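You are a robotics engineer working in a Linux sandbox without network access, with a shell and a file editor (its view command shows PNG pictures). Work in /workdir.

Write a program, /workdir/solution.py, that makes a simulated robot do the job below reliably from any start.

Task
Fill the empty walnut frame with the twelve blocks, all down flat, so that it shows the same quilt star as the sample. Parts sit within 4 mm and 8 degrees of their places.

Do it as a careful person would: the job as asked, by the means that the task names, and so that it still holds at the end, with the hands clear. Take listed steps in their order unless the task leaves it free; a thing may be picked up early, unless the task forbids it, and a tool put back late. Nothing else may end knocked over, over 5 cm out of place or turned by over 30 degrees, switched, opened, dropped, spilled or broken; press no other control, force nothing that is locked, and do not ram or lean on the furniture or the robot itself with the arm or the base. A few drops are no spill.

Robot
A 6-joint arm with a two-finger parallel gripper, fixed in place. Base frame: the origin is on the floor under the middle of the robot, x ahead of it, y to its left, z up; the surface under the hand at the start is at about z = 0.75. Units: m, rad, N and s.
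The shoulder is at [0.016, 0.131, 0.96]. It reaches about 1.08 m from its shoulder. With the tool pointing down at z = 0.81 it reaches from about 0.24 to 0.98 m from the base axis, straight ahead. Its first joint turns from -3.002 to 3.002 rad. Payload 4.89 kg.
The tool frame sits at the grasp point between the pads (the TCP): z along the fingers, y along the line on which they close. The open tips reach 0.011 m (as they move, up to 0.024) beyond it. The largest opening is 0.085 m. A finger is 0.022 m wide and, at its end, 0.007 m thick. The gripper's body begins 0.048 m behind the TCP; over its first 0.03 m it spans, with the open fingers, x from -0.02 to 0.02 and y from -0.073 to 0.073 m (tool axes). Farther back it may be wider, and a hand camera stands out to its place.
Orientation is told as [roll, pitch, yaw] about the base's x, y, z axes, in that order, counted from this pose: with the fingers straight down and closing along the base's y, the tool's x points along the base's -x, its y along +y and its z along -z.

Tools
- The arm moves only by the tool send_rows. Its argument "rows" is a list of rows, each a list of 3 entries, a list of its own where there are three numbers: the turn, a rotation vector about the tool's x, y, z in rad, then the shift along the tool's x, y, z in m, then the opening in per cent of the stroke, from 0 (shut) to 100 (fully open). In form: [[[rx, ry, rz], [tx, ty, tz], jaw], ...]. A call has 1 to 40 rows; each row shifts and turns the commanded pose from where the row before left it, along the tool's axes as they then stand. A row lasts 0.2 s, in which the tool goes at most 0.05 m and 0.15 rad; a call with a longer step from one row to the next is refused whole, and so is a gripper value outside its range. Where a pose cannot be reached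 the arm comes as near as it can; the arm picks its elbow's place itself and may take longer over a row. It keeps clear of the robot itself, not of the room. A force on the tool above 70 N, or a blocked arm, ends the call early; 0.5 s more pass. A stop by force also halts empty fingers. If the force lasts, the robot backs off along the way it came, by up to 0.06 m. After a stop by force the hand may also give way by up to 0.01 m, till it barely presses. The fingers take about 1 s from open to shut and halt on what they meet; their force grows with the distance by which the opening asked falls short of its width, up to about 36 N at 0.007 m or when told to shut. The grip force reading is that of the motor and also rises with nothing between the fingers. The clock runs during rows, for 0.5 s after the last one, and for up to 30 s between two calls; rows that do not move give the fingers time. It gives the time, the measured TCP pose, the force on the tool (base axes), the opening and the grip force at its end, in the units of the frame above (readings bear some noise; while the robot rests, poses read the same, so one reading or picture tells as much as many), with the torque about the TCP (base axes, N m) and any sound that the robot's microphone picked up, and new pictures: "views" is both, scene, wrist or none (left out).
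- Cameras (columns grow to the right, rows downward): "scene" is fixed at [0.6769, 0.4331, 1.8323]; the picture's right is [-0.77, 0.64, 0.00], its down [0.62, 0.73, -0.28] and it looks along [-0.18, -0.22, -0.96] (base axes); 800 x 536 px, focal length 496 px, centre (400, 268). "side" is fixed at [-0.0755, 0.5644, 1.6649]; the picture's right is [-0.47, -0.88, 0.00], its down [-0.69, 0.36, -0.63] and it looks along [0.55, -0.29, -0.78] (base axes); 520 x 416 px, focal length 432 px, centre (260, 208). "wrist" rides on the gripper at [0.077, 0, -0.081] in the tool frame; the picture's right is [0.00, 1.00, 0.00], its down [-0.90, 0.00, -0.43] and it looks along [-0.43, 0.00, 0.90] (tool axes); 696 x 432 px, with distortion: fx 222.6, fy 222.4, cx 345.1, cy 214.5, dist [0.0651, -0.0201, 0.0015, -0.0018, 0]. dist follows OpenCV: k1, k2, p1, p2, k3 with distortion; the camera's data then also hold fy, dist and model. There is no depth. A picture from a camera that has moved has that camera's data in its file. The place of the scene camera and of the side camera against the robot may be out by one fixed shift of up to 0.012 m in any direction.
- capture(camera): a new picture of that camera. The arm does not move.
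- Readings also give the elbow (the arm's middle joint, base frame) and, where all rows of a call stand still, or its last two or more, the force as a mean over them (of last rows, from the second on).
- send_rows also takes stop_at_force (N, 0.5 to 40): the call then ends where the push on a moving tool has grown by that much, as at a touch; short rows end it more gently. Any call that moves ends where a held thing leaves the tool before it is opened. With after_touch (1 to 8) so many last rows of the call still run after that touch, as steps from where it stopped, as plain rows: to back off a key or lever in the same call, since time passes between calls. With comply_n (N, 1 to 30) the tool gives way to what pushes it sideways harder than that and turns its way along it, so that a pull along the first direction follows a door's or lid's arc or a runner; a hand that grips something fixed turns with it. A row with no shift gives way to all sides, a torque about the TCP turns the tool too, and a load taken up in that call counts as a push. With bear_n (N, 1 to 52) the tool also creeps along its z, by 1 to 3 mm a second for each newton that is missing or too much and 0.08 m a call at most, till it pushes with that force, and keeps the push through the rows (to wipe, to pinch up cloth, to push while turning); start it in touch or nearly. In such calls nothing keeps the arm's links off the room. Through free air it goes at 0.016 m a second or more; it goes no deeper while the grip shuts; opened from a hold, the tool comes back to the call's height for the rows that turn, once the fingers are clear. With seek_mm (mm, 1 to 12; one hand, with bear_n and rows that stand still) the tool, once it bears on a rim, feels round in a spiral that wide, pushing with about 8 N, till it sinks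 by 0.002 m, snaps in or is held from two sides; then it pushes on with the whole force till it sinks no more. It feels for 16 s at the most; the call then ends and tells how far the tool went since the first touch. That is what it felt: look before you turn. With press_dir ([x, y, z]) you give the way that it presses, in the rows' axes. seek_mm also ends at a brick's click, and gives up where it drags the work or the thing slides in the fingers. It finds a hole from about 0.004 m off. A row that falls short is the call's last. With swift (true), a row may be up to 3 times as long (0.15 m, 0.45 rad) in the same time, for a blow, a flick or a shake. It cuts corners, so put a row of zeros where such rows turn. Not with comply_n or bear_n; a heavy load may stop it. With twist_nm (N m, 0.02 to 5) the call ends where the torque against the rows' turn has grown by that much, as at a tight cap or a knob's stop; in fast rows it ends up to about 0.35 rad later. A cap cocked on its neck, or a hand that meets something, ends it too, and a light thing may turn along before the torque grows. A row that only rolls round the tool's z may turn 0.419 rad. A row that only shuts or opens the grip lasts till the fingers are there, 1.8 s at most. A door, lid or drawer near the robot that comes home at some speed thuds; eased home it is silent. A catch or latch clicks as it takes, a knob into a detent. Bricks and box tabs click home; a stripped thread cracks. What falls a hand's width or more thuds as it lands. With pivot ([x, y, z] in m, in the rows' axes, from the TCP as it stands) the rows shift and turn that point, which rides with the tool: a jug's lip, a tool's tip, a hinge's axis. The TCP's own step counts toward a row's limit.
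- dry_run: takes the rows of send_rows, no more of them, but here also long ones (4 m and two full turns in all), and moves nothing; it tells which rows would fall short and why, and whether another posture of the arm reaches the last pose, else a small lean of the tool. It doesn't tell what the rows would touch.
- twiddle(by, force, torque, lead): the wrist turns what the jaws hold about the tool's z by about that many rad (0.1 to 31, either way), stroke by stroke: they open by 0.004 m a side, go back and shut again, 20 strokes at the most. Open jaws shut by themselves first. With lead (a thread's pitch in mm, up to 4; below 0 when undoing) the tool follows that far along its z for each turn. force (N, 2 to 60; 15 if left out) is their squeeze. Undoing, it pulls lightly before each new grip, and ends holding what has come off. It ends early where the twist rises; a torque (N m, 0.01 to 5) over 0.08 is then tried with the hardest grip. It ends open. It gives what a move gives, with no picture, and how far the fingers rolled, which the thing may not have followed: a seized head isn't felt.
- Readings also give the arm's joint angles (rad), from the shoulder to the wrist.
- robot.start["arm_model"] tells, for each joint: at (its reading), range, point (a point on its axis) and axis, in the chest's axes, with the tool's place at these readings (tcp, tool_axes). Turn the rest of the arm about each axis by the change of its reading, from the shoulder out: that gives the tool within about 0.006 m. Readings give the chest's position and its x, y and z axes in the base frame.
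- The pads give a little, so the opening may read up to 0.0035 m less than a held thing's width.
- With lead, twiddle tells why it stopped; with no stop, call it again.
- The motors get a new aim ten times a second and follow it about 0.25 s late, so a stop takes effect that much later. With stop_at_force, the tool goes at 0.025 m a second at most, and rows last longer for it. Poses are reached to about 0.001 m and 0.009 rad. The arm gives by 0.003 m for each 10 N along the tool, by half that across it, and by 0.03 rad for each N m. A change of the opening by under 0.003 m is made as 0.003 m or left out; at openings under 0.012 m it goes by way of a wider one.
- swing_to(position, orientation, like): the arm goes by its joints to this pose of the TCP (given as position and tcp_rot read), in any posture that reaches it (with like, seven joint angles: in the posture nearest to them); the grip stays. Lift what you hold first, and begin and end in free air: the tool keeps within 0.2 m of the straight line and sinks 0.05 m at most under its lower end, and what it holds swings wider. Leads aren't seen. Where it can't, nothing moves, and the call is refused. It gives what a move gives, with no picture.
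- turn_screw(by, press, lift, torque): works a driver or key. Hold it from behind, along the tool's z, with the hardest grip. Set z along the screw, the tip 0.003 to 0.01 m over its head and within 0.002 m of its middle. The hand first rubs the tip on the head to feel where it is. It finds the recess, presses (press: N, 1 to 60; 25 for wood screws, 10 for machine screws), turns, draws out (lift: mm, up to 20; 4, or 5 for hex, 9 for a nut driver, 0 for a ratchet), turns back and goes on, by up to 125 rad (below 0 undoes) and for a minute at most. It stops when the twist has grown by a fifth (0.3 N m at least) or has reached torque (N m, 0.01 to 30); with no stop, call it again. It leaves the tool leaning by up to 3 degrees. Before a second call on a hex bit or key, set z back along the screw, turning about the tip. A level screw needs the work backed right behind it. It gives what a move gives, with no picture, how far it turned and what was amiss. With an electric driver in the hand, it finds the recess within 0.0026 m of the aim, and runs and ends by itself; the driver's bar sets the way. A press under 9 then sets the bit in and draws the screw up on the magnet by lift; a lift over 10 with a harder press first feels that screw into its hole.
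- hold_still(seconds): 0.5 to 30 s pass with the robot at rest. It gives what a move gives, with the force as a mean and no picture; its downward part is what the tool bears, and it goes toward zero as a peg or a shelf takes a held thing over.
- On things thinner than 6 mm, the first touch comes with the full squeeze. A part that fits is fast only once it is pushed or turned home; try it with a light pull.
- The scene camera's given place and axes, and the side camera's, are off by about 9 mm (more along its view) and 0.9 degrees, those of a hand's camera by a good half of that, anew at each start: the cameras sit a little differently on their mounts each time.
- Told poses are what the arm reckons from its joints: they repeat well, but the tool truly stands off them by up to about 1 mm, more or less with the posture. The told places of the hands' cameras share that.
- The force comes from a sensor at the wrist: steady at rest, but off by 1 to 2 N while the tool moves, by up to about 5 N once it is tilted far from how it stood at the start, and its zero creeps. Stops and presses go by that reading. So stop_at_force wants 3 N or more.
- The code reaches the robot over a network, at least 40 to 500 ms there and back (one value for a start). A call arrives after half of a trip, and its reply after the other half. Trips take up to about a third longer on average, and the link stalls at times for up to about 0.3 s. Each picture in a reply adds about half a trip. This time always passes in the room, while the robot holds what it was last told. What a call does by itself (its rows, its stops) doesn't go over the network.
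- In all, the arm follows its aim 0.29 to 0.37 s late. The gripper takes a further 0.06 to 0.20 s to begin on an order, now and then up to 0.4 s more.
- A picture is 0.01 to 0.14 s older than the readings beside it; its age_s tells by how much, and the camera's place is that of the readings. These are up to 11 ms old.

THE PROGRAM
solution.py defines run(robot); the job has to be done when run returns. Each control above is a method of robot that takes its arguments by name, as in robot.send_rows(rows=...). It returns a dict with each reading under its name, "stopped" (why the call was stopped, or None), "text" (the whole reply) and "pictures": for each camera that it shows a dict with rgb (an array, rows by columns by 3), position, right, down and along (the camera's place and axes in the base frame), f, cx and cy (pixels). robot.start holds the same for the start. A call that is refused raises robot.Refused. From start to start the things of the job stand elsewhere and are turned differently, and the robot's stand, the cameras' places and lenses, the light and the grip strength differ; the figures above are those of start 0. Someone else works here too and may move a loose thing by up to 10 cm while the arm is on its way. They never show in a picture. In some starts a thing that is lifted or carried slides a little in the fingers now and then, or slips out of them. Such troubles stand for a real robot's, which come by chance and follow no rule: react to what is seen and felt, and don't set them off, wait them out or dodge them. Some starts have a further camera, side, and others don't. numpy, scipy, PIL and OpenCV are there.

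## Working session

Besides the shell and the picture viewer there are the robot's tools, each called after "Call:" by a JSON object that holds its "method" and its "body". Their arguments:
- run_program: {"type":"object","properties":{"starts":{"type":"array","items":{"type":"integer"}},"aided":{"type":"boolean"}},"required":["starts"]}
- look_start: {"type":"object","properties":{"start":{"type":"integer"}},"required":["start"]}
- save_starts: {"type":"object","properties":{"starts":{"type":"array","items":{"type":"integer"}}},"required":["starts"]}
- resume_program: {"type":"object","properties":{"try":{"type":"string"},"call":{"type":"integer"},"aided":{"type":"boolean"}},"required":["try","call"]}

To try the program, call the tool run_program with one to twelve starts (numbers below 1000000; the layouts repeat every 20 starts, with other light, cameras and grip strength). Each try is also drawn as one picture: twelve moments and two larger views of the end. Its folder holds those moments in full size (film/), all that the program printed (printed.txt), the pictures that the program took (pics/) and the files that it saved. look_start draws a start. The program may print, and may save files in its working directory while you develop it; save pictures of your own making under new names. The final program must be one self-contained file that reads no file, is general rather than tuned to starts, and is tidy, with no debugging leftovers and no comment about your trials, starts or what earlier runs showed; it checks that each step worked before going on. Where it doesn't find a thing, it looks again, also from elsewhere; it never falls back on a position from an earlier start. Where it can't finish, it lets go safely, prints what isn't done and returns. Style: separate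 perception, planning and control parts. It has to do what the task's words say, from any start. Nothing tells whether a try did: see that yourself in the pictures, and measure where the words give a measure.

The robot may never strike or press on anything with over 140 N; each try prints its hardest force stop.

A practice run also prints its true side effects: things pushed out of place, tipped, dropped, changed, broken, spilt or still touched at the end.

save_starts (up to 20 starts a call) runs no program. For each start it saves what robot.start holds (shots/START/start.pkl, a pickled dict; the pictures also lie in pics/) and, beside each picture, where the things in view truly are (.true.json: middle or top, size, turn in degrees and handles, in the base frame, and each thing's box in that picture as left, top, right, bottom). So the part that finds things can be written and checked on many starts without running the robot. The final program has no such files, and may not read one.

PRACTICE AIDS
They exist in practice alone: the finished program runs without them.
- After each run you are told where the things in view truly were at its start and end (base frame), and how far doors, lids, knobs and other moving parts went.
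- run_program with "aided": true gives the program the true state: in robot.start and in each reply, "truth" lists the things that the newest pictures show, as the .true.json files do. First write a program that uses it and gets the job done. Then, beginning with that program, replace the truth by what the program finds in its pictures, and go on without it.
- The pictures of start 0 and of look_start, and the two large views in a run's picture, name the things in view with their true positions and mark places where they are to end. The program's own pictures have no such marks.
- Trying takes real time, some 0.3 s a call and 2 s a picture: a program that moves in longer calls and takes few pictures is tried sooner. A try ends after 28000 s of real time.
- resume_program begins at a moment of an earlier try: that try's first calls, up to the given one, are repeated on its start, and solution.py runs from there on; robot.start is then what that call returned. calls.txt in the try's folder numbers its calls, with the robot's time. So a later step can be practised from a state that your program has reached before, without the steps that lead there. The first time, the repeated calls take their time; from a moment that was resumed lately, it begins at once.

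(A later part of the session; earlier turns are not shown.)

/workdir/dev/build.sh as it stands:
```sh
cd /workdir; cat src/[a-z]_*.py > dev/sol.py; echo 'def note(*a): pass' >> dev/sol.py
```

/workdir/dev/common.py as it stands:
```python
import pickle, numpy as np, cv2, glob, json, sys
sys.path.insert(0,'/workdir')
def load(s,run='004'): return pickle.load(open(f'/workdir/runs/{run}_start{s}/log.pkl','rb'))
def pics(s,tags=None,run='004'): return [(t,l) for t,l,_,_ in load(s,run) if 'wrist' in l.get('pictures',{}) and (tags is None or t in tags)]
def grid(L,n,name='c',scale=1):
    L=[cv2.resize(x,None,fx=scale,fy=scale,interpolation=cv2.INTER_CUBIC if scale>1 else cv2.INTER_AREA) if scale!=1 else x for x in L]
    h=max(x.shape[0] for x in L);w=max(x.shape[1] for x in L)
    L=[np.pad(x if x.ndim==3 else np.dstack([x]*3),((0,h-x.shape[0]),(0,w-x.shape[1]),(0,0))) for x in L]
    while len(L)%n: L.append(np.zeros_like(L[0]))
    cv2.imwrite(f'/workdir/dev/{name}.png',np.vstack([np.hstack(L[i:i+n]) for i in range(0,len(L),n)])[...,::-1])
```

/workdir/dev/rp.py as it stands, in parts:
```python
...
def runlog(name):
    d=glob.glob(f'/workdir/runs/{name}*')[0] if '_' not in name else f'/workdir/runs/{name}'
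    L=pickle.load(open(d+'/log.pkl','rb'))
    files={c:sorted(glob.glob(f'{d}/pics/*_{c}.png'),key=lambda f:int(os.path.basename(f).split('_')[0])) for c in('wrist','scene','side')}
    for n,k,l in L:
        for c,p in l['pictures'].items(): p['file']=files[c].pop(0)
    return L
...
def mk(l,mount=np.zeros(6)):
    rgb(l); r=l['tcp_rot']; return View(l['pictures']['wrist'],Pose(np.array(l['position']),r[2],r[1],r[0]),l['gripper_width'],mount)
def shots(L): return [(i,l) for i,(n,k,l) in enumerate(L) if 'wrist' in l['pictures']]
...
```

```bash
cd /workdir && cat src/a_head.py src/b_view.py src/h_arm.py
```

```text
"""Fill the walnut frame with the twelve blocks so that it shows the sample's quilt star.

The file has five parts: shapes, perception, planning, control and the job itself.
Lengths are in metres and angles in radians, in the robot's base frame unless stated.
"""
from copy import copy
from dataclasses import dataclass, field, replace
from functools import cached_property, lru_cache
from itertools import product

import cv2
import numpy as np
from scipy.ndimage import gaussian_filter, maximum_filter
from scipy.spatial.transform import Rotation

# ======================================================================================
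# Shapes
# ======================================================================================

TABLE_Z = 0.75
BLOCK_HALF = np.array([0.017, 0.017, 0.011])
BEVEL = 0.0012
FRAME_HALF, POCKET_HALF, HUB_HALF, DISC_RADIUS = 0.082, 0.0705, 0.0345, 0.029
FRAME_HEIGHT, FLOOR_HEIGHT = 0.020, 0.012
CELL = 0.035
PAD_HALF_WIDTH = 0.011
COLOURS = ("yellow", "red", "teal")
PAINTS = COLOURS + ("white",)
SEARCH_EXTENT = (0.33, 0.62)
QUARTER = np.pi / 2
UP = np.array([0.0, 0.0, 1.0])
TOOL_DOWN = np.diag([-1.0, 1.0, -1.0])


def wrap(angle, period=2 * np.pi):
    return (angle + period / 2) % period - period / 2


def turn(axis, angle):
    """Rotation matrices about the x, y or z axis (0, 1, 2) for one angle or many."""
    vector = np.asarray(angle, float)[..., None] * np.eye(3)[axis]
    return Rotation.from_rotvec(vector).as_matrix()


def ramp(value, low, high):
    """-1 at `low`, +1 at `high`, linear between them and constant beyond."""
    return np.clip(2 * (value - low) / (high - low) - 1, -1, 1)


def lattice(*axes):
    return np.stack(np.meshgrid(*axes, indexing="ij"), -1).reshape(-1, len(axes))


def unit(vector):
    return vector / np.linalg.norm(vector)


@dataclass(eq=False)
class Box:
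    """A cuboid by its middle, its axes (columns) and its half sizes."""
    centre: np.ndarray
    axes: np.ndarray
    half: np.ndarray

    @property
    def yaw(self):
        return np.arctan2(self.axes[1, 0], self.axes[0, 0])

    def to_world(self, points):
        return np.asarray(points) @ self.axes.T + self.centre

    def to_local(self, points):
        return (np.asarray(points) - self.centre) @ self.axes

    def corners(self, margin=0.0):
        return self.to_world(lattice(*[(-1, 1)] * 3) * (self.half + margin))

    def skin(self, spacing):
        """Points all over the surface."""
        points = lattice(*(np.linspace(-half, half, int(np.ceil(2 * half / spacing)) + 1) for half in self.half))
        return self.to_world(points[(np.abs(points) > self.half - 1e-6).any(1)])

    def shifted(self, shift):
        return replace(self, centre=self.centre + shift)

    def distance(self, points):
        """Distance of points from the surface, negative inside."""
        over = np.abs(self.to_local(points)) - self.half
        return np.linalg.norm(np.maximum(over, 0), axis=-1) + np.minimum(over.max(-1), 0)

    def hides(self, points, eye, margin=0.0):
        """Which of the points have this box between themselves and the eye."""
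        origin = self.to_local(eye)
        ray = self.to_local(points) - origin + 1e-12
        a, b = (-self.half - margin - origin) / ray, (self.half + margin - origin) / ray
        enter, leave = np.minimum(a, b).max(-1), np.maximum(a, b).min(-1)
        return (enter < leave) & (enter < 1) & (leave > 0)


@dataclass(eq=False)
class Block(Box):
    """A star point block has its colour where x + y > 0 and is white elsewhere.

    A block counts as studied when its pose comes from close views on three sides.
    """
    colour: str = "yellow"
    studied: bool = False

    @property
    def lies_flat(self):
        return abs(self.axes[2, 2]) > 0.999 and self.centre[2] < TABLE_Z + BLOCK_HALF[2] + 0.002

    def painted_parts(self, margin):
        """The corners of its parts, by their paint."""
        corners = self.corners(margin)
        return {"yellow": corners} if self.colour == "yellow" else {self.colour: corners[2:], "white": corners[:6]}

    def lookalikes(self):
        """The same block with each choice of axes that fits its paint."""
        spins = turn(2, QUARTER * np.arange(4 if self.colour == "yellow" else 1))
        flips = np.eye(3), np.array([[0, 1, 0], [1, 0, 0], [0, 0, -1]])
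        return [replace(self, axes=self.axes @ flip @ spin) for flip in flips for spin in spins]

    def twin_like(self, other):
        """The lookalike whose axes come nearest to another block's."""
        return max(self.lookalikes(), key=lambda twin: np.sum(twin.axes * other.axes))


def frame_box(x, y, yaw):
    return Box(np.array([x, y, TABLE_Z + FRAME_HEIGHT / 2]), turn(2, yaw),
               np.array([FRAME_HALF, FRAME_HALF, FRAME_HEIGHT / 2]))


@dataclass
class Pose:
    """A tool pose. The yaw is not wrapped, as it tells how far the wrist is wound."""
    position: np.ndarray
    yaw: float = 0.0
    pitch: float = 0.0
    roll: float = 0.0

    @cached_property
    def axes(self):
        return Rotation.from_euler("xyz", [self.roll, self.pitch, self.yaw]).as_matrix() @ TOOL_DOWN

    @property
    def vector(self):
        return np.r_[self.position, self.yaw, self.pitch, self.roll]

    def shifted(self, shift):
        return replace(self, position=self.position + shift)

    def backed(self, distance):
        return self.shifted(-distance * self.axes[:, 2])

    def towards(self, other, share):
        vector = self.vector + share * (other.vector - self.vector)
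        return Pose(vector[:3], *vector[3:])

    def steps_to(self, other, shift, angle):
        """Poses on the way to another, at most that far and that angle apart."""
        change = other.vector - self.vector
        count = int(max(np.linalg.norm(change[:3]) / shift, np.abs(change[3:]).sum() / angle)) + 1
        return [self.towards(other, (i + 1) / count) for i in range(count)]

    def offset_to(self, other):
        """The turn and the shift that lead to another pose, in this one's tool axes."""
        return Rotation.from_matrix(self.axes.T @ other.axes).as_rotvec(), (other.position - self.position) @ self.axes


def finger_reach(opening):
    """How far the fingertips stand beyond the TCP."""
    return np.interp(opening, [0, 0.034, 0.047, 0.065, 0.085], [0.0239, 0.0232, 0.0219, 0.018, 0.011])


def hand_boxes(opening):
    """Pads, knuckles, links and body of the gripper in the tool frame."""
    tip, side = finger_reach(opening), opening / 2
    spans = [(PAD_HALF_WIDTH, side, side + 0.008, tip - 0.022, tip),
             (0.014, side, side + 0.016, tip - 0.045, tip - 0.022),
             (0.020, side - 0.003, side + 0.033, tip - 0.060, tip - 0.045),
             (0.020, min(side, 0.02) - 0.008, 0.073, -0.085, tip - 0.060)]
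    boxes = [Box(np.array([0, sign * (y0 + y1) / 2, (z0 + z1) / 2]), np.eye(3),
                 np.array([x, (y1 - y0) / 2, (z1 - z0) / 2]))
             for x, y0, y1, z0, z1 in spans for sign in (-1, 1)]
    return boxes + [Box(np.array([0, 0, -0.11]), np.eye(3), np.array([0.036, 0.04, 0.045]))]


def carried(box, pose):
    """A box given in the tool frame, in the base frame."""
    return replace(box, centre=pose.position + pose.axes @ box.centre, axes=pose.axes @ box.axes)


def in_hand(box, pose):
    """A box given in the base frame, in the tool frame."""
    return replace(box, centre=(box.centre - pose.position) @ pose.axes, axes=pose.axes.T @ box.axes)


# ======================================================================================
# Perception
# ======================================================================================

class View:
    """A picture with its camera; `mount` (shift, turn) corrects the camera's told place."""

    def __init__(self, picture, tool=None, opening=None, mount=np.zeros(6)):
        self.rgb = np.asarray(picture["rgb"])
        self.told_eye = np.array(picture["position"], float)
        told_axes = np.array([picture["right"], picture["down"], picture["along"]], float).T
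        self.told_axes = Rotation.from_matrix(told_axes).as_matrix()
        self.focal = np.array([picture["f"], picture.get("fy", picture["f"])])
        self.middle = np.array([picture["cx"], picture["cy"]])
        self.distortion = picture.get("dist", np.zeros(5))
        self.tool, self.opening = tool, opening
        self.set_mount(mount)

    def set_mount(self, mount):
        self.eye = self.told_eye + self.told_axes @ mount[:3]
        self.axes = self.told_axes @ Rotation.from_rotvec(mount[3:]).as_matrix()
        self.__dict__.pop("usable", None)

    def project(self, points):
        """Pixels of points; those beyond the lens's field land far outside the picture."""
        local = (points - self.eye) @ self.axes
        depth = np.maximum(local[..., 2], 1e-3)
        beyond = np.maximum(np.hypot(local[..., 0], local[..., 1]) / (1.87 * depth), 1)
        x, y = local[..., 0] / (depth * beyond), local[..., 1] / (depth * beyond)
        k1, k2, p1, p2, k3 = self.distortion
        r2 = x * x + y * y
        gain = 1 + r2 * (k1 + r2 * (k2 + r2 * k3))
        u = x * gain + 2 * p1 * x * y + p2 * (r2 + 2 * x * x)
        v = y * gain + 2 * p2 * x * y + p1 * (r2 + 2 * y * y)
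        return np.stack([u * beyond, v * beyond], -1) * self.focal + self.middle

    def outline(self, bodies):
        """Mask of the pixels covered by convex bodies, each given by its corners."""
        mask = np.zeros(self.rgb.shape[:2], np.uint8)
        for corners in bodies:
            if ((corners - self.eye) @ self.axes[:, 2]).max() > 0:
                pixels = np.clip(self.project(corners), -4000, 4000)
                cv2.fillConvexPoly(mask, cv2.convexHull(pixels.round().astype(np.int32)), 1)
        return mask > 0

    def ignoring(self, blocks, boxes):
        """This view without the paint that known blocks account for, and without any on the boxes."""
        view = copy(self)
        view.paint = self.paint.copy()
        parts = [block.painted_parts(0.002) for block in blocks]
        for index, name in enumerate(PAINTS):
            covered = self.outline([part[name] for part in parts if name in part] + [box.corners() for box in boxes])
            view.paint[covered, index] = np.minimum(view.paint[covered, index], 0)
        return view

    @cached_property
    def usable(self):
        """1 where the picture shows the room, 0 on the hand and in the squeezed corners."""
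        rows, columns = np.indices(self.rgb.shape[:2])
        radius = np.hypot(columns - self.middle[0], rows - self.middle[1]) / self.focal[0]
        mask = radius < 1.68
        if self.tool is not None:
            mask &= ~self.outline(carried(box, self.tool).corners(0.001) for box in hand_boxes(self.opening))
        return mask.astype(np.float32)

    @cached_property
    def image(self):
        return self.rgb.astype(np.float32)

    @cached_property
    def tones(self):
        """Log brightness, yellowness and redness; shade hardly changes the last two."""
        red, green, blue = np.log(cv2.GaussianBlur(self.image, (0, 0), 0.8) + 4).transpose(2, 0, 1)
        return (red + green) / 2, (red + green) / 2 - blue, red - green

    @cached_property
    def wood_tones(self):
        """Brightness and yellowness of the bare table around each pixel, and its redness."""
        light, yellowness, redness = self.tones
        woody = (self.usable > 0) & (yellowness > 0.3) & (np.abs(redness - 0.22) < 0.16)
        woody &= light > np.percentile(light, 75) - 0.7

        def around(tone, scale):
            usual = np.median(tone[woody]) if woody.any() else np.median(tone)
            small = np.clip(np.where(woody, tone, usual)[::4, ::4] * scale, 0, 255).astype(np.uint8)
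            return cv2.resize(cv2.medianBlur(small, 45), tone.shape[::-1]).astype(np.float32) / scale

        return around(light, 44), around(yellowness, 160), around(redness, 300)

    @cached_property
    def paint(self):
        """Per pixel, in the order of PAINTS: +1 for surely that paint, -1 for surely not."""
        light, yellowness, redness = self.tones
        wood_light, wood_yellowness, wood_redness = self.wood_tones
        light, redness = light - wood_light, redness - wood_redness
        share = yellowness / np.maximum(wood_yellowness, 0.1)
        green_over_blue = yellowness - self.tones[2] / 2
        yellow = np.minimum.reduce([ramp(share, 1.05, 1.35), ramp(np.abs(redness), 0.3, 0.15), ramp(light, -1.3, -1)])
        red_over_green = 2 * np.exp(light) * np.sinh(self.tones[2] / 2)
        red = np.minimum(np.maximum(ramp(redness, 0.3, 0.6), ramp(red_over_green, 0.25, 0.45)),
                         ramp(green_over_blue, 0.4, 0.2))
        teal = np.minimum(ramp(redness, -0.3, -0.6), ramp(np.abs(green_over_blue), 0.5, 0.3))
        white = np.minimum.reduce([ramp(share, 0.8, 0.5), ramp(np.abs(redness + 0.15), 0.35, 0.2),
                                   ramp(light, -0.8, -0.45)])
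        return (np.dstack([yellow, red, teal, white]) * self.usable[..., None]).astype(np.float32)

    @cached_property
    def warm(self):
        """Like the yellow paint's map, but only meant to tell it from walnut and other paints."""
        light, yellowness, redness = (tone - wood for tone, wood in zip(self.tones, self.wood_tones))
        share = 1 + yellowness / np.maximum(self.wood_tones[1], 0.1)
        warm = np.minimum.reduce([ramp(share, 0.5, 0.85), ramp(np.abs(redness), 0.35, 0.2), ramp(light, -0.8, -0.5)])
        return (warm * self.usable).astype(np.float32)

    @cached_property
    def bare(self):
        """1 where the picture shows bare wood, so that nothing stands along that ray."""
        light, yellowness, redness = (tone - wood for tone, wood in zip(self.tones, self.wood_tones))
        share = 1 + yellowness / np.maximum(self.wood_tones[1], 0.1)
        wood = (share > 0.7) & (np.abs(redness) < 0.14) & (light > -0.65)
        return cv2.erode((wood * self.usable).astype(np.float32), np.ones((3, 3)))

    @cached_property
    def grain(self):
        """Per pixel, the direction across the edge there as (cos, sin) of twice its angle."""
        logs = np.log(cv2.GaussianBlur(self.image, (0, 0), 0.8) + 20)
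        dx, dy = (cv2.Sobel(logs, -1, *order, scale=1 / 8) for order in ((1, 0), (0, 1)))
        xx, yy, xy = (dx * dx).mean(-1), (dy * dy).mean(-1), (dx * dy).mean(-1)
        power = xx + yy
        floor = 0.018 ** 2 + 2 * np.median(power) + 0.5 * cv2.dilate(power, np.ones((3, 3)))
        field = np.dstack([xx - yy, 2 * xy]) * (1.5 * self.usable / (power + floor))[..., None]
        return cv2.GaussianBlur(field.astype(np.float32), (0, 0), 0.8)


def pick(image, pixels):
    """Interpolated values of an image at pixels (..., 2); 0 outside it."""
    flat = np.asarray(pixels, np.float32).reshape(-1, 2)
    count = len(flat)
    flat = np.concatenate([flat, np.zeros((1024 - count % 1024, 2), np.float32)])
    values = cv2.remap(image, flat.reshape(-1, 1024, 2), None, cv2.INTER_LINEAR)
    return values.reshape(-1, *image.shape[2:])[:count].reshape(pixels.shape[:-1] + image.shape[2:])


@dataclass
class Edges:
    """Points of a model (its own frame) with the picture's edges found for them."""
    points: np.ndarray
    pixels: np.ndarray
    normals: np.ndarray
    weights: np.ndarray
    trust: np.ndarray

    def misses(self, view, box):
        return ((view.project(box.to_world(self.points)) - self.pixels) * self.normals).sum(-1)

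    def agreement(self, view, box):
        agrees = (np.abs(self.misses(view, box)) < 1.2) & (self.weights > 0)
        return (agrees * self.trust).sum() / max(self.trust.sum(), 25)


def find_edges(view, box, points, tangents, reach, trust, darker=None):
    """Search `reach` pixels to either side of a model's edge points for the picture's edge.

    With `darker` (a direction in the model for each point) only edges count
    at which the brightness falls that way.
    """
    world = box.to_world(points)
    pixels = view.project(world)
    along = view.project(world + 1e-3 * tangents @ box.axes.T) - pixels
    along /= np.linalg.norm(along, axis=-1, keepdims=True)
    normals = along[:, ::-1] * [1, -1]
    steps = np.arange(-reach - 1.5, reach + 1.6, 0.5)
    lines = pixels[:, None] + steps[:, None] * normals[:, None]
    strips = lines[:, :, None] + np.arange(-2, 3)[:, None] * along[:, None, None]
    profile = pick(view.image, strips).mean(2)
    slope = (profile[:, 4:] + profile[:, 3:-1] - profile[:, 1:-3] - profile[:, :-4]) / 3
    if darker is None:
        strength = np.linalg.norm(slope, axis=-1) / np.sqrt(3)
    else:
        way = view.project(world + 1e-3 * darker @ box.axes.T) - pixels
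        strength = -slope[..., :2].mean(-1) * np.sign((way * normals).sum(-1))[:, None]
    steps = steps[3:-3]
    before, here, after = strength[:, :-2], strength[:, 1:-1], strength[:, 2:]
    merit = np.where((here >= before) & (here > after), here, 0) / (1 + (steps / reach) ** 2)
    best = (np.arange(len(points)), merit.argmax(1))
    bend = np.minimum(before[best] - 2 * here[best] + after[best], -1e-6)
    offset = steps[best[1]] + np.clip(0.25 * (before[best] - after[best]) / bend, -0.5, 0.5)
    weights = np.clip((here[best] - 2) / 8, 0, 1) * (merit[best] > 0)
    return Edges(points, pixels + offset[:, None] * normals, normals, weights * trust, trust)


def robust_fit(misses, start, scale, firmness=1.0):
    """Parameters that make the misses small, playing down those beyond `scale`.

    Each parameter times its firmness counts as one more miss.
    """
    p, nudges = np.array(start, float), 1e-5 * np.eye(len(start))
    stiffness = np.square(firmness) * np.ones(len(p))
    for _ in range(6):
        now = misses(p)
        slopes = np.array([misses(p + nudge) - now for nudge in nudges]) / 1e-5
        weighted = slopes / (1 + (now / scale) ** 2)
        p -= np.linalg.solve(weighted @ slopes.T + np.diag(stiffness), weighted @ now + stiffness * p)
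    return p


# ======================================================================================
# Control
# ======================================================================================

class Trouble(Exception):
    """A step has not worked."""


class Arm:
    """Moves the tool by rows that are reckoned from its measured pose."""
    STROKE, SQUEEZE, TOUCH = 0.085, 0.021, 4.0
    TURN_SLACK = np.radians(0.45)
    STILL = (np.zeros(3), np.zeros(3))

    def __init__(self, robot):
        self.robot, self.reading = robot, robot.start
        self.opening = min(self.width, self.STROKE)
        self.mount = np.zeros(6)

    @property
    def pose(self):
        roll, pitch, yaw = self.reading["tcp_rot"]
        wound = self.reading["joint angles"][0] - self.reading["joint angles"][-1]
        return Pose(np.array(self.reading["position"]), wound + wrap(yaw - wound), pitch, roll)

    @property
    def width(self):
        return self.reading["gripper_width"]

    @property
    def holds_block(self):
        return self.opening == self.SQUEEZE and abs(self.width - 2 * BLOCK_HALF[0]) < 0.003

    def send(self, steps, **options):
        """Run (turn, shift) steps; False if they were stopped."""
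        rows = [[spin.tolist(), shift.tolist(), 100 * self.opening / self.STROKE] for spin, shift in steps]
        for first in range(0, len(rows), 40):
            try:
                self.reading = self.robot.send_rows(rows=rows[first:first + 40], **options)
            except self.robot.Refused as refusal:
                raise Trouble(f"a move was refused: {refusal}") from refusal
            if self.reading["stopped"]:
                return False
        return True

    def look(self):
        self.send([self.STILL], views="wrist")
        return View(self.reading["pictures"]["wrist"], self.pose, self.width, self.mount)

    def grip(self, opening):
        self.opening = opening
        self.send([self.STILL])

    def follow(self, path, pace=0.035):
        """Go through poses in free air, pausing at each; False unless it got to the last."""
        steps, here = [], self.pose
        for goal in path:
            if np.abs(goal.vector - here.vector).max() > 1e-6:
                poses = [here, *here.steps_to(goal, pace, 0.13)]
                steps += [a.offset_to(b) for a, b in zip(poses, poses[1:])] + [self.STILL]
            here = goal
        went = self.send(steps)
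        spin, shift = self.pose.offset_to(path[-1])
        return went and np.linalg.norm(shift) < 0.012 and np.linalg.norm(spin) < 0.06

    def align(self, goal, slack):
        """Close a small gap to a pose until it is within the slack along the tool's axes."""
        for gain in (1.0, 0.8, 0.8, 0.6, 0.6):
            spin, shift = self.pose.offset_to(goal)
            spin = spin * (np.abs(spin) > self.TURN_SLACK)
            if not spin.any() and (np.abs(shift) < slack).all():
                break
            count = int(max(np.linalg.norm(shift) / 0.01, np.linalg.norm(spin) / 0.1)) + 1
            went = self.send([(gain * spin / count, gain * shift / count)] * count)
            if not went or np.linalg.norm(self.reading["force"]) > 3 * self.TOUCH:
                return False
        return True

    def feel(self, shift, pace):
        """Go straight by a shift; False if something is touched on the way."""
        count = int(np.linalg.norm(shift) / pace) + 1
        return self.send([(np.zeros(3), shift @ self.pose.axes / count)] * count, stop_at_force=self.TOUCH)
```

```bash
cd /workdir/dev && cat sh.py; python3 sh.py 013_start64 14 16 18 20 22 24; cat ../src/d_block.py
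```

```text
from rp import *
L=runlog(sys.argv[1]); out=[]
for a in sys.argv[2:]:
    i=int(a)
    while 'wrist' not in L[i][2]['pictures']: i-=1
    im=rgb(L[i][2])['pictures']['wrist']['rgb'].copy(); cv2.putText(im,str(i),(5,25),0,.8,(255,255,255),2); out.append(im)
grid(out,3,scale=.8)


# ---- the blocks ----------------------------------------------------------------------

@lru_cache
def block_faces(spacing):
    """Sample points on a block's faces, their normals, and whether they bear its colour."""
    points, normals = [], []
    for axis, sign in product(range(3), (-1, 1)):
        counts = np.round(2 * BLOCK_HALF / spacing).astype(int)
        ticks = [(np.arange(n) + 0.5) * 2 * half / n - half for n, half in zip(counts, BLOCK_HALF)]
        ticks[axis] = [sign * BLOCK_HALF[axis]]
        points.append(lattice(*ticks))
        normals.append(np.tile(sign * np.eye(3)[axis], (len(points[-1]), 1)))
    points, normals = np.concatenate(points), np.concatenate(normals)
    off_seam = np.abs(points[:, 0] + points[:, 1]) > 1e-4
    return points[off_seam], normals[off_seam], (points[:, 0] + points[:, 1] > 0)[off_seam]


@lru_cache
def block_lines(two_tone):
    """Sample points on a block's edges and seams, their tangents and the faces that meet there."""
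    basis, rows = np.eye(3), []
    shares = np.linspace(-0.8, 0.8, 6)
    for along in range(3):
        a, b = (along + 1) % 3, (along + 2) % 3
        for sign_a, sign_b, share in product((-1, 1), (-1, 1), shares):
            point = (sign_a * basis[a] + sign_b * basis[b]) * (BLOCK_HALF - BEVEL / 3)
            rows.append((point + share * basis[along] * BLOCK_HALF, basis[along], sign_a * basis[a], sign_b * basis[b]))
    for sign, share in product((-1, 1), shares) if two_tone else ():
        rows.append((np.array([share, -share, sign]) * BLOCK_HALF, np.array([0.7, -0.7, 0]), sign * UP, sign * UP))
    return [np.array(column) for column in zip(*rows)]


def paint_match(view, colour, centres, axes, spacing=0.0043, swell=0.0):
    """For many poses: the summed paint agreement and the seen and whole area, in block faces."""
    points, normals, coloured = block_faces(spacing)
    points = points * (1 + swell / BLOCK_HALF)
    sight = np.einsum("ni,nij->nj", view.eye - centres, axes)
    sight /= np.linalg.norm(sight, axis=1, keepdims=True)
    area = np.maximum(sight @ normals.T, 0) * (spacing / (2 * BLOCK_HALF[0])) ** 2
    facing = area.any(0)
    pixels = view.project(centres[:, None] + points[facing] @ axes.transpose(0, 2, 1))
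    paint, area = pick(view.paint, pixels), area[:, facing]
    white = PAINTS.index("yellow" if colour == "yellow" else "white")
    value = np.where(coloured[facing], paint[..., PAINTS.index(colour)], paint[..., white])
    return (area * value).sum(1), (area * pick(view.usable, pixels)).sum(1), area.sum(1)


def edge_match(view, colour, centres, axes):
    """For many poses: how well the picture's edges run along the block's, 0 to about 1."""
    points, tangents, first, second = block_lines(colour != "yellow")
    sight = np.einsum("ni,nij->nj", view.eye - centres, axes)[:, None] - points
    shows_first, shows_second = (sight * first).sum(-1) > 0, (sight * second).sum(-1) > 0
    crease = shows_first & shows_second & (first != second).any(1)
    weight = (shows_first | shows_second) * np.where(crease, 0.4, 1.0)
    pixels, ahead = (view.project(centres[:, None] + p @ axes.transpose(0, 2, 1))
                     for p in (points, points + 1e-3 * tangents))
    du, dv = np.moveaxis(ahead - pixels, -1, 0)
    length = np.hypot(du, dv) + 1e-9
    grain = pick(view.grain, pixels)
    value = (grain[..., 0] * (dv * dv - du * du) - grain[..., 1] * 2 * du * dv) / length ** 2
    return (weight * length * value).sum(1) / (weight * length).sum(1)


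def block_match(views, colour, centres, axes):
    return np.mean([paint_match(view, colour, centres, axes)[0] / 1.4 + edge_match(view, colour, centres, axes)
                    for view in views], axis=0)


def climb(score, start, spread, rounds, count, shrink=0.65):
    """Maximise a score of many parameter rows by ever narrower random search."""
    random = np.random.default_rng(0)
    best, spread = np.array(start, float), np.array(spread, float)
    for _ in range(rounds):
        trials = best + spread * random.normal(size=(count, len(best))) * (np.arange(count) > 0)[:, None]
        values = score(trials)
        best, spread = trials[values.argmax()], spread * shrink
    return best, values.max()


def views_of(point, views, count=3):
    """The nearest views that show the surroundings of a point."""
    around = point + lattice(*[(-0.012, 0.012)] * 3)
    showing = [view for view in views if pick(view.usable, view.project(around)).mean() > 0.6]
    return sorted(showing, key=lambda view: np.linalg.norm(view.eye - point))[:count]


def fit_flat_block(views, colour, near, radius=0.015):
    """The block lying flat with its middle near a point, at that point's height."""
    def poses(rows):
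        return np.c_[rows[:, :2], np.full(len(rows), near[2])], turn(2, rows[:, 2])

    offsets = np.linspace(-radius, radius, 7)
    yaws = np.arange(0, QUARTER, 0.27) if colour == "yellow" else np.arange(0, 2 * np.pi, 0.4)
    rows = lattice(near[0] + offsets, near[1] + offsets, yaws)
    rough = sum(paint_match(view, colour, *poses(rows), spacing=0.0068)[0] for view in views[:2])
    starts = [rows[rough.argmax()]]
    if colour == "yellow":
        starts = [starts[0] + [0, 0, extra] for extra in (-0.5, 0, 0.5)]

    def score(trials):
        return block_match(views, colour, *poses(trials))

    row = max((climb(score, start, (0.003, 0.003, 0.15), 3, 50) for start in starts), key=lambda r: r[1])[0]
    centres, axes = poses(climb(score, row, (0.001, 0.001, 0.06), 4, 40)[0][None])
    return Block(centres[0], axes[0], BLOCK_HALF, colour)


def block_evidence(view, block):
    """Paint agreement, its excess over the surroundings, and edge agreement, where it is seen."""
    pose = block.centre[None], block.axes[None]
    inside, seen, whole = (value[0] for value in paint_match(view, block.colour, *pose))
    swollen, swollen_seen, _ = (value[0] for value in paint_match(view, block.colour, *pose, swell=0.008))
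    inside /= max(seen, 0.05)
    around = (swollen / max(swollen_seen, 0.05) - 0.4 * inside) / 0.6
    return np.array([inside, inside - around, edge_match(view, block.colour, *pose)[0] * whole / max(seen, 0.05)])


def paint_spots(view, colour, middle, extent):
    """Places around a point where a block's worth of that paint stands out."""
    step, height = 0.003, TABLE_Z + 1.5 * BLOCK_HALF[2]
    x, y = (middle[i] + np.arange(-extent[i], extent[i], step) for i in (0, 1))
    places = lattice(x, y, [height])
    paint = pick(view.paint, view.project(places))[:, PAINTS.index(colour)].reshape(len(x), len(y))
    seen = pick(view.usable, view.project(places)).reshape(paint.shape)
    share = (paint + seen) / 2
    contrast = cv2.GaussianBlur(share, (0, 0), 0.008 / step) - cv2.GaussianBlur(share, (0, 0), 0.03 / step)
    peaks = np.flatnonzero((contrast == cv2.dilate(contrast, np.ones((9, 9)))) & (contrast > 0.15))
    return [(contrast.flat[peak], places[peak]) for peak in peaks]


def is_sure(views, block):
    """Whether the views bear out a block in that pose."""
    inside, excess, edges = np.mean([block_evidence(view, block) for view in views], axis=0)
    least = 0.2 if block.colour != "yellow" else -0.3
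    return inside > least and edges > 0.2 and excess + 2 * edges > 1.65


def find_flat_blocks(views, colour, middle, taken):
    """Blocks of a colour flat on the table, the surest first; none in the `taken` boxes."""
    spots = [spot for view in views for spot in paint_spots(view, colour, middle, SEARCH_EXTENT)]
    tried, found = [], []
    for _, place in sorted(spots, key=lambda spot: -spot[0]):
        place = np.r_[place[:2], TABLE_Z + BLOCK_HALF[2]]
        near = views_of(place, views)
        if len(near) < 2 or any(np.linalg.norm(place - other) < 0.018 for other in tried):
            continue
        if any(box.distance(place) < 0.006 for box in [*taken, *(block for _, block in found)]):
            continue
        tried.append(place)
        block = fit_flat_block(near, colour, place)
        if is_sure(near, block) and all(box.distance(block.centre) > 0.012 for box in taken):
            _, excess, edges = np.mean([block_evidence(view, block) for view in near], axis=0)
            found.append((excess + 2 * edges, block))
    blocks = []
    for _, block in sorted(found, key=lambda item: -item[0]):
        if all(np.linalg.norm(block.centre - other.centre) > 0.028 for other in blocks):
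            blocks.append(block)
    return blocks


def paint_clumps(views, colour, place):
    """The points near a place, on the table or above it, around which a block's paints crowd most."""
    ticks, heights = np.arange(-0.1, 0.101, 0.004), np.arange(0.011, 0.052, 0.004)
    points = lattice(place[0] + ticks, place[1] + ticks, TABLE_Z + heights)
    paint = np.mean([pick(view.paint, view.project(points)).clip(0) for view in views], axis=0)
    paint = paint.reshape(len(ticks), len(ticks), len(heights), len(PAINTS))
    coloured = paint[..., PAINTS.index(colour)]
    painted = coloured if colour == "yellow" else coloured + paint[..., PAINTS.index("white")]
    crowd = gaussian_filter(painted ** 2, 2) - 0.6 * gaussian_filter(painted ** 2, (6, 6, 2))
    crowd, clumps = (crowd * np.sqrt(gaussian_filter(coloured, 3))).ravel(), []
    for _ in range(5):
        clumps.append(points[crowd.argmax()])
        crowd[np.linalg.norm(points - clumps[-1], axis=1) < 0.028] = -np.inf
    return clumps


def fit_free_block(views, colour, clumps, others):
    """The best fitting block in any pose near one of the points, outside the table and other blocks."""
    def intrusion(centres, axes):
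        depth = TABLE_Z - centres[:, 2] + np.abs(axes[:, 2]) @ BLOCK_HALF
        for other in others:
            depth = np.maximum(depth, BLOCK_HALF[2] - other.distance(centres))
        return 100 * np.maximum(depth - 0.001, 0)

    def refine(centre, axes, spread, rounds):
        def poses(rows):
            return rows[:, :3], Rotation.from_rotvec(rows[:, 3:]).as_matrix() @ axes

        row, value = climb(lambda rows: block_match(views, colour, *poses(rows)) - intrusion(*poses(rows)),
                           np.r_[centre, 0, 0, 0], np.repeat([spread, 55 * spread], 3), rounds, 60, 0.78)
        return value, row[:3], poses(row[None])[1][0]

    fits = []
    for clump in clumps:
        axes = Rotation.random(2000, random_state=0).as_matrix()
        centres = clump + np.random.default_rng(0).normal(0, 0.004, (len(axes), 3))
        rough = np.mean([paint_match(view, colour, centres, axes, spacing=0.0068)[0] for view in views], axis=0)
        fits += [refine(centres[i], axes[i], 0.004, 3) for i in np.argsort(intrusion(centres, axes) - rough)[:9]]
    for count, spread, rounds in ((12, 0.003, 5), (3, 0.0015, 6)):
        fits = [refine(*fit[1:], spread, rounds) for fit in sorted(fits, key=lambda fit: -fit[0])[:count]]
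    return Block(*max(fits, key=lambda fit: fit[0])[1:], BLOCK_HALF, colour)


def find_block_near(views, colour, place, others, sample):
    """A block of that colour, however it lies, within a hand's width of a place; or None."""
    def score(block):
        return block_match(views, colour, block.centre[None], block.axes[None])[0]

    views = [view.ignoring(others, sample) for view in views]
    others = [other for other in others if np.linalg.norm(other.centre - place) < 0.18]
    block = fit_free_block(views, colour, paint_clumps(views, colour, place), others)
    flat = fit_flat_block(views, colour, np.r_[block.centre[:2], TABLE_Z + BLOCK_HALF[2]], 0.009)
    note("free", colour, block.centre.round(3), block.axes[2].round(2), round(score(block), 2), round(score(flat), 2), np.mean([block_evidence(view, block) for view in views], axis=0).round(2))
    if score(flat) > score(block) - 0.12 and all(other.distance(flat.centre) > 0.012 for other in others):
        block = flat
    return replace(block, studied=True) if is_sure(views, block) else None


def held_edges(view, block, reach):
    """The outline of a held block's front, the front and back edges of its top, and its seam."""
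    axes = block.axes.T @ view.tool.axes
    front = np.eye(3)[np.abs(axes[:, 0]).argmax()] * np.sign(axes[np.abs(axes[:, 0]).argmax(), 0])
    up = -np.eye(3)[np.abs(axes[:, 2]).argmax()] * np.sign(axes[np.abs(axes[:, 2]).argmax(), 2])
    side = np.cross(up, front)
    lines = [((front - up) * BLOCK_HALF, side, 0.75, 9),
             ((up - front) * BLOCK_HALF + front * BEVEL, side, 0.6, 7),
             ((up + front) * BLOCK_HALF - front * BEVEL, side, 0.6, 5),
             ((front + side) * BLOCK_HALF, up, 0.65, 6),
             ((front - side) * BLOCK_HALF, up, 0.65, 6)]
    if block.colour != "yellow":
        lines.append((up * BLOCK_HALF, np.array([1.0, -1.0, 0.0]), 0.65, 9))
    points = np.concatenate([middle + np.linspace(-span, span, count)[:, None] * tangent * BLOCK_HALF
                             for middle, tangent, span, count in lines])
    tangents = np.concatenate([np.tile(tangent, (count, 1)) for _, tangent, _, count in lines])
    return find_edges(view, block, points, tangents, reach, np.ones(len(points)))


def fit_held_block(view, expected):
    """The block between the fingers, or None, and whether it has slid from where it was taken."""
    tool = view.tool.axes

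    def poses(rows):
        spin = Rotation.from_rotvec(rows[:, 3:] * tool[:, 1]).as_matrix()
        return expected.centre + rows[:, :3] @ tool.T, spin @ expected.axes

    def block_for(row):
        centres, axes = poses(row[None])
        return replace(expected, centre=centres[0], axes=axes[0])

    def score(rows):
        return block_match([view], expected.colour, *poses(rows))

    def refine(row, firmness):
        for reach in (3, 2):
            edges = held_edges(view, block_for(row), reach)
            row = robust_fit(lambda p: edges.weights * edges.misses(view, block_for(p)), row, 0.5, firmness)
        return row, np.sum(edges.weights * np.exp(-(edges.misses(view, block_for(row)) / 0.7) ** 2)) / len(edges.points)

    firm, firm_fit = refine(climb(score, np.zeros(4), (0.001, 0.0004, 0, 0), 4, 30)[0], [100, 100, 200, 60])
    loose, loose_fit = refine(climb(score, firm, (0.004, 0.0004, 0.004, 0.15), 9, 120, 0.7)[0], [30, 100, 30, 1])
    gain = np.diff(score(np.array([firm, loose])))[0]
    slid = gain > 0.12 or (loose_fit > firm_fit + 0.15 and gain > -0.03)
    row, fit = (loose, loose_fit) if slid else (firm, firm_fit)
    block = block_for(row)
    if fit < 0.3 or block_evidence(view, block)[0] < -0.2:
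        return None, slid
    # A block never slides upwards: one that seems higher only looks larger than it is.
    sight = block.centre - view.eye
    return block.shifted(sight * min(expected.centre[2] - block.centre[2], 0) / sight[2]), slid
```

View /workdir/dev/c.png

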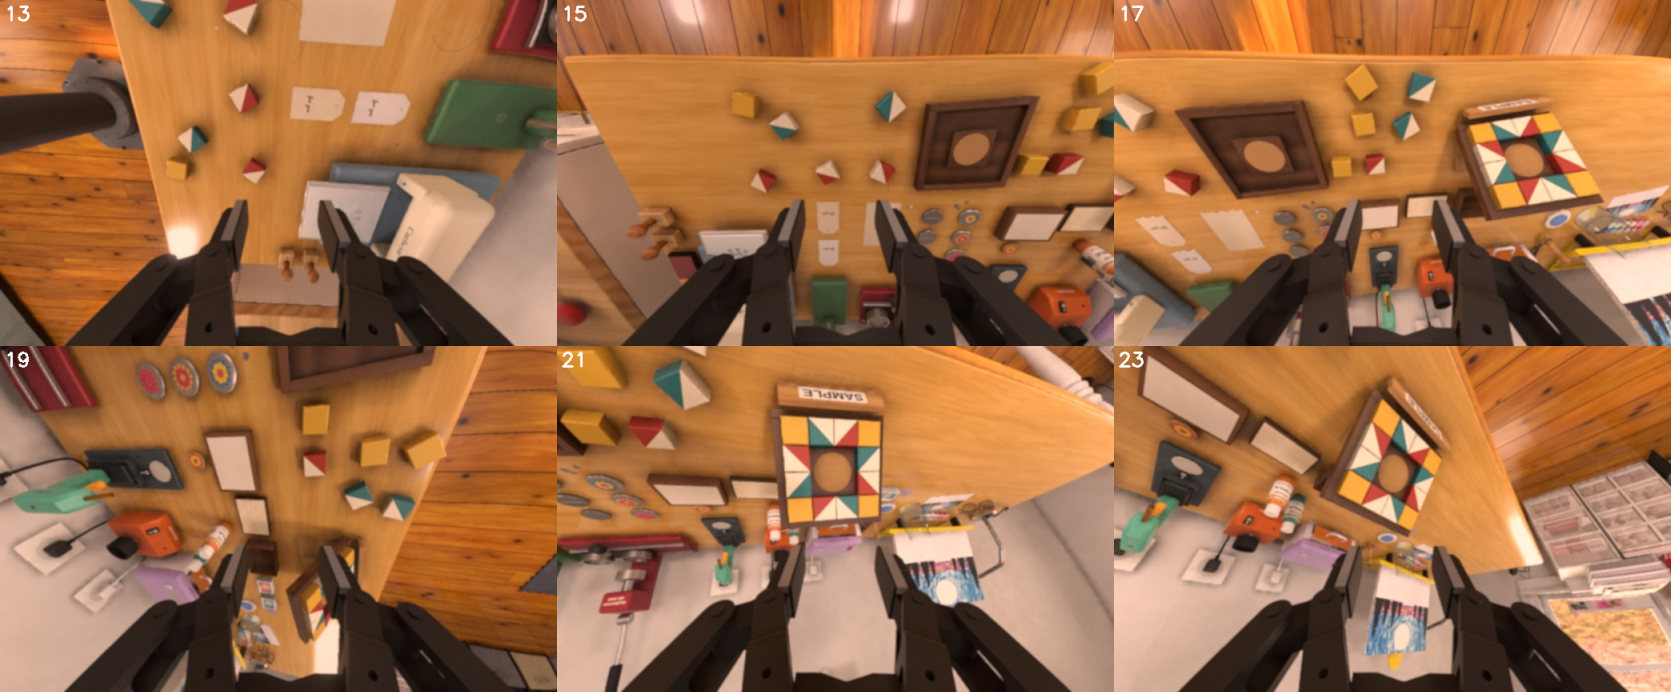

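```bash
cd /workdir/dev && cat > t_cast.py <<'E'
from rp import *
# per run: wood tones in calibrate views (table region around the frame)
for d in sorted(glob.glob('/workdir/runs/01[0-3]*')):
    nm=os.path.basename(d)
    try: L=runlog(nm)
    except Exception as e: print(nm,'err'); continue
    S=shots(L)
    i,l=S[1]; v=mk(l)
    light,yel,red=v.tones
    tool=np.array(l['position'])
    # table points ring
    ok=(v.usable>0)&(yel>0.3)&(light>np.percentile(light,75)-0.7)
    wl,wy,wr=v.wood_tones
    print(nm, 'red pct',np.percentile(red[ok],[25,50,75]).round(2),'yel',np.percentile(yel[ok],[25,50,75]).round(2),'used',np.median(wy).round(2),np.median(wr).round(2), np.median(wl).round(2))
E
python3 t_cast.py; cat ../src/c_frame.py
```

```text
010_start41 red pct [0.24 0.25 0.26] yel [0.7  0.74 0.77] used 0.73 0.24 5.07
010_start46 red pct [0.24 0.25 0.29] yel [0.67 0.76 0.8 ] used 0.76 0.25 5.2
010_start47 red pct [0.22 0.23 0.24] yel [0.64 0.67 0.71] used 0.67 0.23 5.2
010_start48 red pct [0.23 0.24 0.25] yel [0.69 0.74 0.77] used 0.73 0.23 5.14
010_start49 red pct [0.32 0.34 0.37] yel [0.78 0.85 0.9 ] used 0.84 0.33 5.07
010_start50 red pct [0.22 0.23 0.25] yel [0.61 0.65 0.69] used 0.65 0.23 5.09
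011_start40 red pct [0.25 0.26 0.28] yel [0.74 0.78 0.81] used 0.78 0.26 4.84
011_start42 red pct [0.24 0.25 0.27] yel [0.69 0.73 0.77] used 0.73 0.25 5.11
011_start43 red pct [0.28 0.29 0.31] yel [0.76 0.79 0.83] used 0.79 0.29 5.2
011_start44 red pct [0.16 0.17 0.19] yel [0.57 0.62 0.66] used 0.62 0.17 5.14
011_start45 red pct [0.18 0.19 0.2 ] yel [0.57 0.6  0.64] used 0.6 0.19 5.02
011_start51 red pct [0.24 0.25 0.27] yel [0.64 0.69 0.72] used 0.69 0.25 4.89
011_start52 red pct [0.26 0.28 0.29] yel [0.73 0.77 0.8 ] used 0.76 0.28 5.0
012_start53 red pct [0.26 0.27 0.29] yel [0.73 0.78 0.81] used 0.78 0.27 5.23
012_start54 red pct [0.3  0.31 0.32] yel [0.76 0.8  0.84] used 0.8 0.31 5.07
012_start55 red pct [0.24 0.26 0.27] yel [0.72 0.77 0.81] used 0.76 0.25 5.05
012_start56 red pct [0.23 0.24 0.26] yel [0.73 0.77 0.81] used 0.77 0.24 5.07
012_start57 red pct [0.19 0.21 0.22] yel [0.66 0.71 0.74] used 0.71 0.2 5.05
012_start58 red pct [0.27 0.28 0.3 ] yel [0.75 0.8  0.83] used 0.8 0.28 5.18
012_start59 red pct [0.25 0.27 0.28] yel [0.71 0.77 0.81] used 0.76 0.26 5.02
013_start55 red pct [0.24 0.26 0.27] yel [0.72 0.77 0.81] used 0.76 0.25 5.05
013_start60 red pct [0.23 0.25 0.27] yel [0.67 0.72 0.75] used 0.71 0.25 5.05
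013_start61 red pct [0.2  0.2  0.22] yel [0.64 0.67 0.7 ] used 0.66 0.2 5.07
013_start62 red pct [0.22 0.23 0.24] yel [0.65 0.68 0.71] used 0.68 0.23 5.2
013_start63 red pct [0.24 0.25 0.27] yel [0.64 0.7  0.74] used 0.69 0.25 5.05
013_start64 red pct [0.43 0.44 0.47] yel [0.8  0.91 0.95] used 0.38 0.29 5.14
013_start65 red pct [0.24 0.25 0.27] yel [0.67 0.7  0.74] used 0.7 0.25 5.07
013_start66 red pct [0.3  0.31 0.34] yel [0.66 0.76 0.8 ] used 0.76 0.3 5.18
013_start67 red pct [0.23 0.24 0.25] yel [0.7  0.74 0.78] used 0.74 0.24 5.23
013_start68 red pct [0.15 0.16 0.17] yel [0.57 0.61 0.64] used 0.6 0.16 5.25


# ---- the frame -----------------------------------------------------------------------

def square_ring(half, count=20):
    side = np.stack([np.full(count, half), np.linspace(-half, half, count, endpoint=False), np.zeros(count)], -1)
    return np.concatenate([side @ quarter.T for quarter in turn(2, QUARTER * np.arange(4))])


def spot_frame(view):
    """How well the best place matches, and that frame: a pale disc in a dark hub and rim."""
    def light_on(points):
        pixels = view.project(points)
        return np.where(pick(view.usable, pixels) > 0.99, pick(view.tones[0], pixels), np.nan)

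    step = 0.003
    x, y = np.arange(0.15, 1.15, step), np.arange(-0.7, 1.0, step)
    places = lattice(x, y, [TABLE_Z + FRAME_HEIGHT])
    light = light_on(places).reshape(len(x), len(y))
    dx, dy = np.nan_to_num(np.gradient(cv2.GaussianBlur(light, (5, 5), 1)))
    squareness = ((dx + 1j * dy) ** 4 / (dx * dx + dy * dy + 1e-3) ** 1.5).ravel()
    light = np.nan_to_num(light, nan=np.median(view.tones[0]))
    radius = np.hypot(*(np.indices((25, 25)) - 12)) * step
    disc, ring = radius < DISC_RADIUS - 0.002, np.abs(radius - HUB_HALF + 0.001) < 0.0025
    contrast = cv2.filter2D(light, -1, (disc / disc.sum() - ring / ring.sum()).astype(np.float32))
    peaks = np.flatnonzero(contrast == cv2.dilate(contrast, np.ones((15, 15))))
    best = (0.0, None)
    for peak in peaks[np.argsort(-contrast.flat[peaks])[:30]]:
        distance = np.hypot(*(places - places[peak]).T[:2])
        yaw = np.angle(squareness[np.abs(distance - FRAME_HALF - 0.005) < 0.018].sum()) / 4
        rim, outside = (light_on(places[peak] + square_ring(FRAME_HALF + d) @ turn(2, -yaw)) for d in (-0.006, 0.009))
        darker = np.nan_to_num(np.clip(outside - rim, -0.8, 0.8)).mean()
        paler = np.nan_to_num(np.clip(light.flat[peak] - rim, -0.8, 0.5)).mean()
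        match = np.cbrt(np.clip(contrast.flat[peak], 0, 0.7) * max(darker, 0) * max(paler, 0))
        if match > best[0]:
            best = (match, frame_box(*places[peak, :2], yaw))
    return best


def frame_edges(view, frame, hiders, reach):
    """The disc's rim and the frame's outline as found in a view."""
    top = FRAME_HEIGHT / 2
    angles = np.linspace(0, 2 * np.pi, 48, endpoint=False)
    outward = np.stack([np.cos(angles), np.sin(angles), 0 * angles], -1)
    points, darker, trust = [outward * DISC_RADIUS + top * UP], [outward], [np.ones(len(angles))]
    eye = frame.to_local(view.eye)
    spots = np.linspace(-0.076, 0.076, 24)[:, None]
    for side in turn(2, QUARTER * np.arange(4)):
        wall_shows = eye @ side[:, 0] > FRAME_HALF
        points.append(side[:, 0] * FRAME_HALF + spots * side[:, 1] + (-top if wall_shows else top) * UP)
        darker.append(np.tile(-side[:, 0], (len(spots), 1)))
        trust.append(np.full(len(spots), 0.2 if wall_shows else 1.0))
    points, darker, trust = np.concatenate(points), np.concatenate(darker), np.concatenate(trust)
    clear = np.ones(len(points), bool)
    for shift in (-0.003, 0.003):
        clear &= pick(view.usable, view.project(frame.to_world(points + shift * darker))) > 0.99
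    for box in hiders:
        clear &= ~box.hides(frame.to_world(points), view.eye, 0.002)
    return find_edges(view, frame, points[clear], np.cross(UP, darker[clear]), reach, trust[clear], darker[clear])


def moved_frame(frame, change):
    return frame_box(*([*frame.centre[:2], frame.yaw] + change))


def fit_frame(view, frame, hiders):
    """The frame's place from its edges in one view, and the share of them that agree."""
    for reach in (8, 4, 2):
        edges = frame_edges(view, frame, hiders(frame), reach)
        if (edges.weights > 0).sum() < 25:
            return frame, 0.0
        change = robust_fit(lambda p: edges.weights * edges.misses(view, moved_frame(frame, p)),
                            np.zeros(3), reach / 4, [300, 300, 30])
        frame = moved_frame(frame, change)
    return frame, edges.agreement(view, frame)


def fit_mount(views, frame, found, mount, scale):
    """The camera mount and the frame that best explain the edges found in views."""
    def misses(p):
        for view in views:
            view.set_mount(p[:6])
        moved = moved_frame(frame, p[6:])
        return np.concatenate([edges.weights * edges.misses(view, moved) for view, edges in zip(views, found)])

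    p = robust_fit(misses, np.r_[mount, np.zeros(3)], scale, np.repeat([400 * scale, 200 * scale, 1], 3))
    misses(p)
    return p[:6], moved_frame(frame, p[6:])


def sight_frame(view):
    """The frame's rough place and its edges for a camera whose mount is unknown, or None."""
    best, most = None, 0.7
    for nearer in (0.0, 0.008, -0.008, 0.016, -0.016, 0.024, -0.024):
        mount = np.r_[0, 0, nearer, 0, 0, 0]
        view.set_mount(mount)
        frame = spot_frame(view)[1]
        if frame is None:
            continue
        for reach in (8, 5, 3, 2):
            edges = frame_edges(view, frame, (), reach)
            mount, frame = fit_mount([view], frame, [edges], mount, reach / 4)
        if len(edges.points) > 60 and edges.agreement(view, frame) > most:
            best, most = (frame, edges, mount), edges.agreement(view, frame)
        if most > 0.9:
            break
    return best


def calibrate(views, sightings):
    """The camera mount that makes views of the frame agree, that frame and the worst agreement."""
    frame, _, mount = sightings[-1]
    found = [replace(edges, points=edges.points @ turn(2, np.round((frame.yaw - seen.yaw) / QUARTER) * QUARTER))
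             for seen, edges, _ in sightings]
    for scale in (4, 1):
        mount, frame = fit_mount(views, frame, found, mount, scale)
    for reach in (3, 2):
        found = [frame_edges(view, frame, (), reach) for view in views]
        mount, frame = fit_mount(views, frame, found, mount, reach / 6)
    return mount, frame, min(edges.agreement(view, frame) for view, edges in zip(views, found))
```

Call:
{"method": "save_starts", "body": {"starts": [1000,1001,1002,1003,1004,1005,1006,1007,1008,1009,1010,1011,1012,1013,1014,1015,1016,1017,1018,1019]}}

```text
shots/1000: start.pkl, pics/000_scene.true.json, pics/000_wrist.true.json, pics/000_side.true.json
shots/1001: start.pkl, pics/000_scene.true.json, pics/000_wrist.true.json, pics/000_side.true.json
shots/1002: start.pkl, pics/000_scene.true.json, pics/000_wrist.true.json, pics/000_side.true.json
shots/1003: start.pkl, pics/000_scene.true.json, pics/000_wrist.true.json, pics/000_side.true.json
shots/1004: start.pkl, pics/000_scene.true.json, pics/000_wrist.true.json, pics/000_side.true.json
shots/1005: start.pkl, pics/000_scene.true.json, pics/000_wrist.true.json, pics/000_side.true.json
shots/1006: start.pkl, pics/000_scene.true.json, pics/000_wrist.true.json, pics/000_side.true.json
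shots/1007: start.pkl, pics/000_scene.true.json, pics/000_wrist.true.json, pics/000_side.true.json
shots/1008: start.pkl, pics/000_scene.true.json, pics/000_wrist.true.json, pics/000_side.true.json
shots/1009: start.pkl, pics/000_scene.true.json, pics/000_wrist.true.json, pics/000_side.true.json
shots/1010: start.pkl, pics/000_scene.true.json, pics/000_wrist.true.json, pics/000_side.true.json
shots/1011: start.pkl, pics/000_scene.true.json, pics/000_wrist.true.json, pics/000_side.true.json
shots/1012: start.pkl, pics/000_scene.true.json, pics/000_wrist.true.json, pics/000_side.true.json
shots/1013: start.pkl, pics/000_scene.true.json, pics/000_wrist.true.json, pics/000_side.true.json
shots/1014: start.pkl, pics/000_scene.true.json, pics/000_wrist.true.json, pics/000_side.true.json
shots/1015: start.pkl, pics/000_scene.true.json, pics/000_wrist.true.json, pics/000_side.true.json
shots/1016: start.pkl, pics/000_scene.true.json, pics/000_wrist.true.json, pics/000_side.true.json
shots/1017: start.pkl, pics/000_scene.true.json, pics/000_wrist.true.json, pics/000_side.true.json
shots/1018: start.pkl, pics/000_scene.true.json, pics/000_wrist.true.json, pics/000_side.true.json
shots/1019: start.pkl, pics/000_scene.true.json, pics/000_wrist.true.json, pics/000_side.true.json
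```

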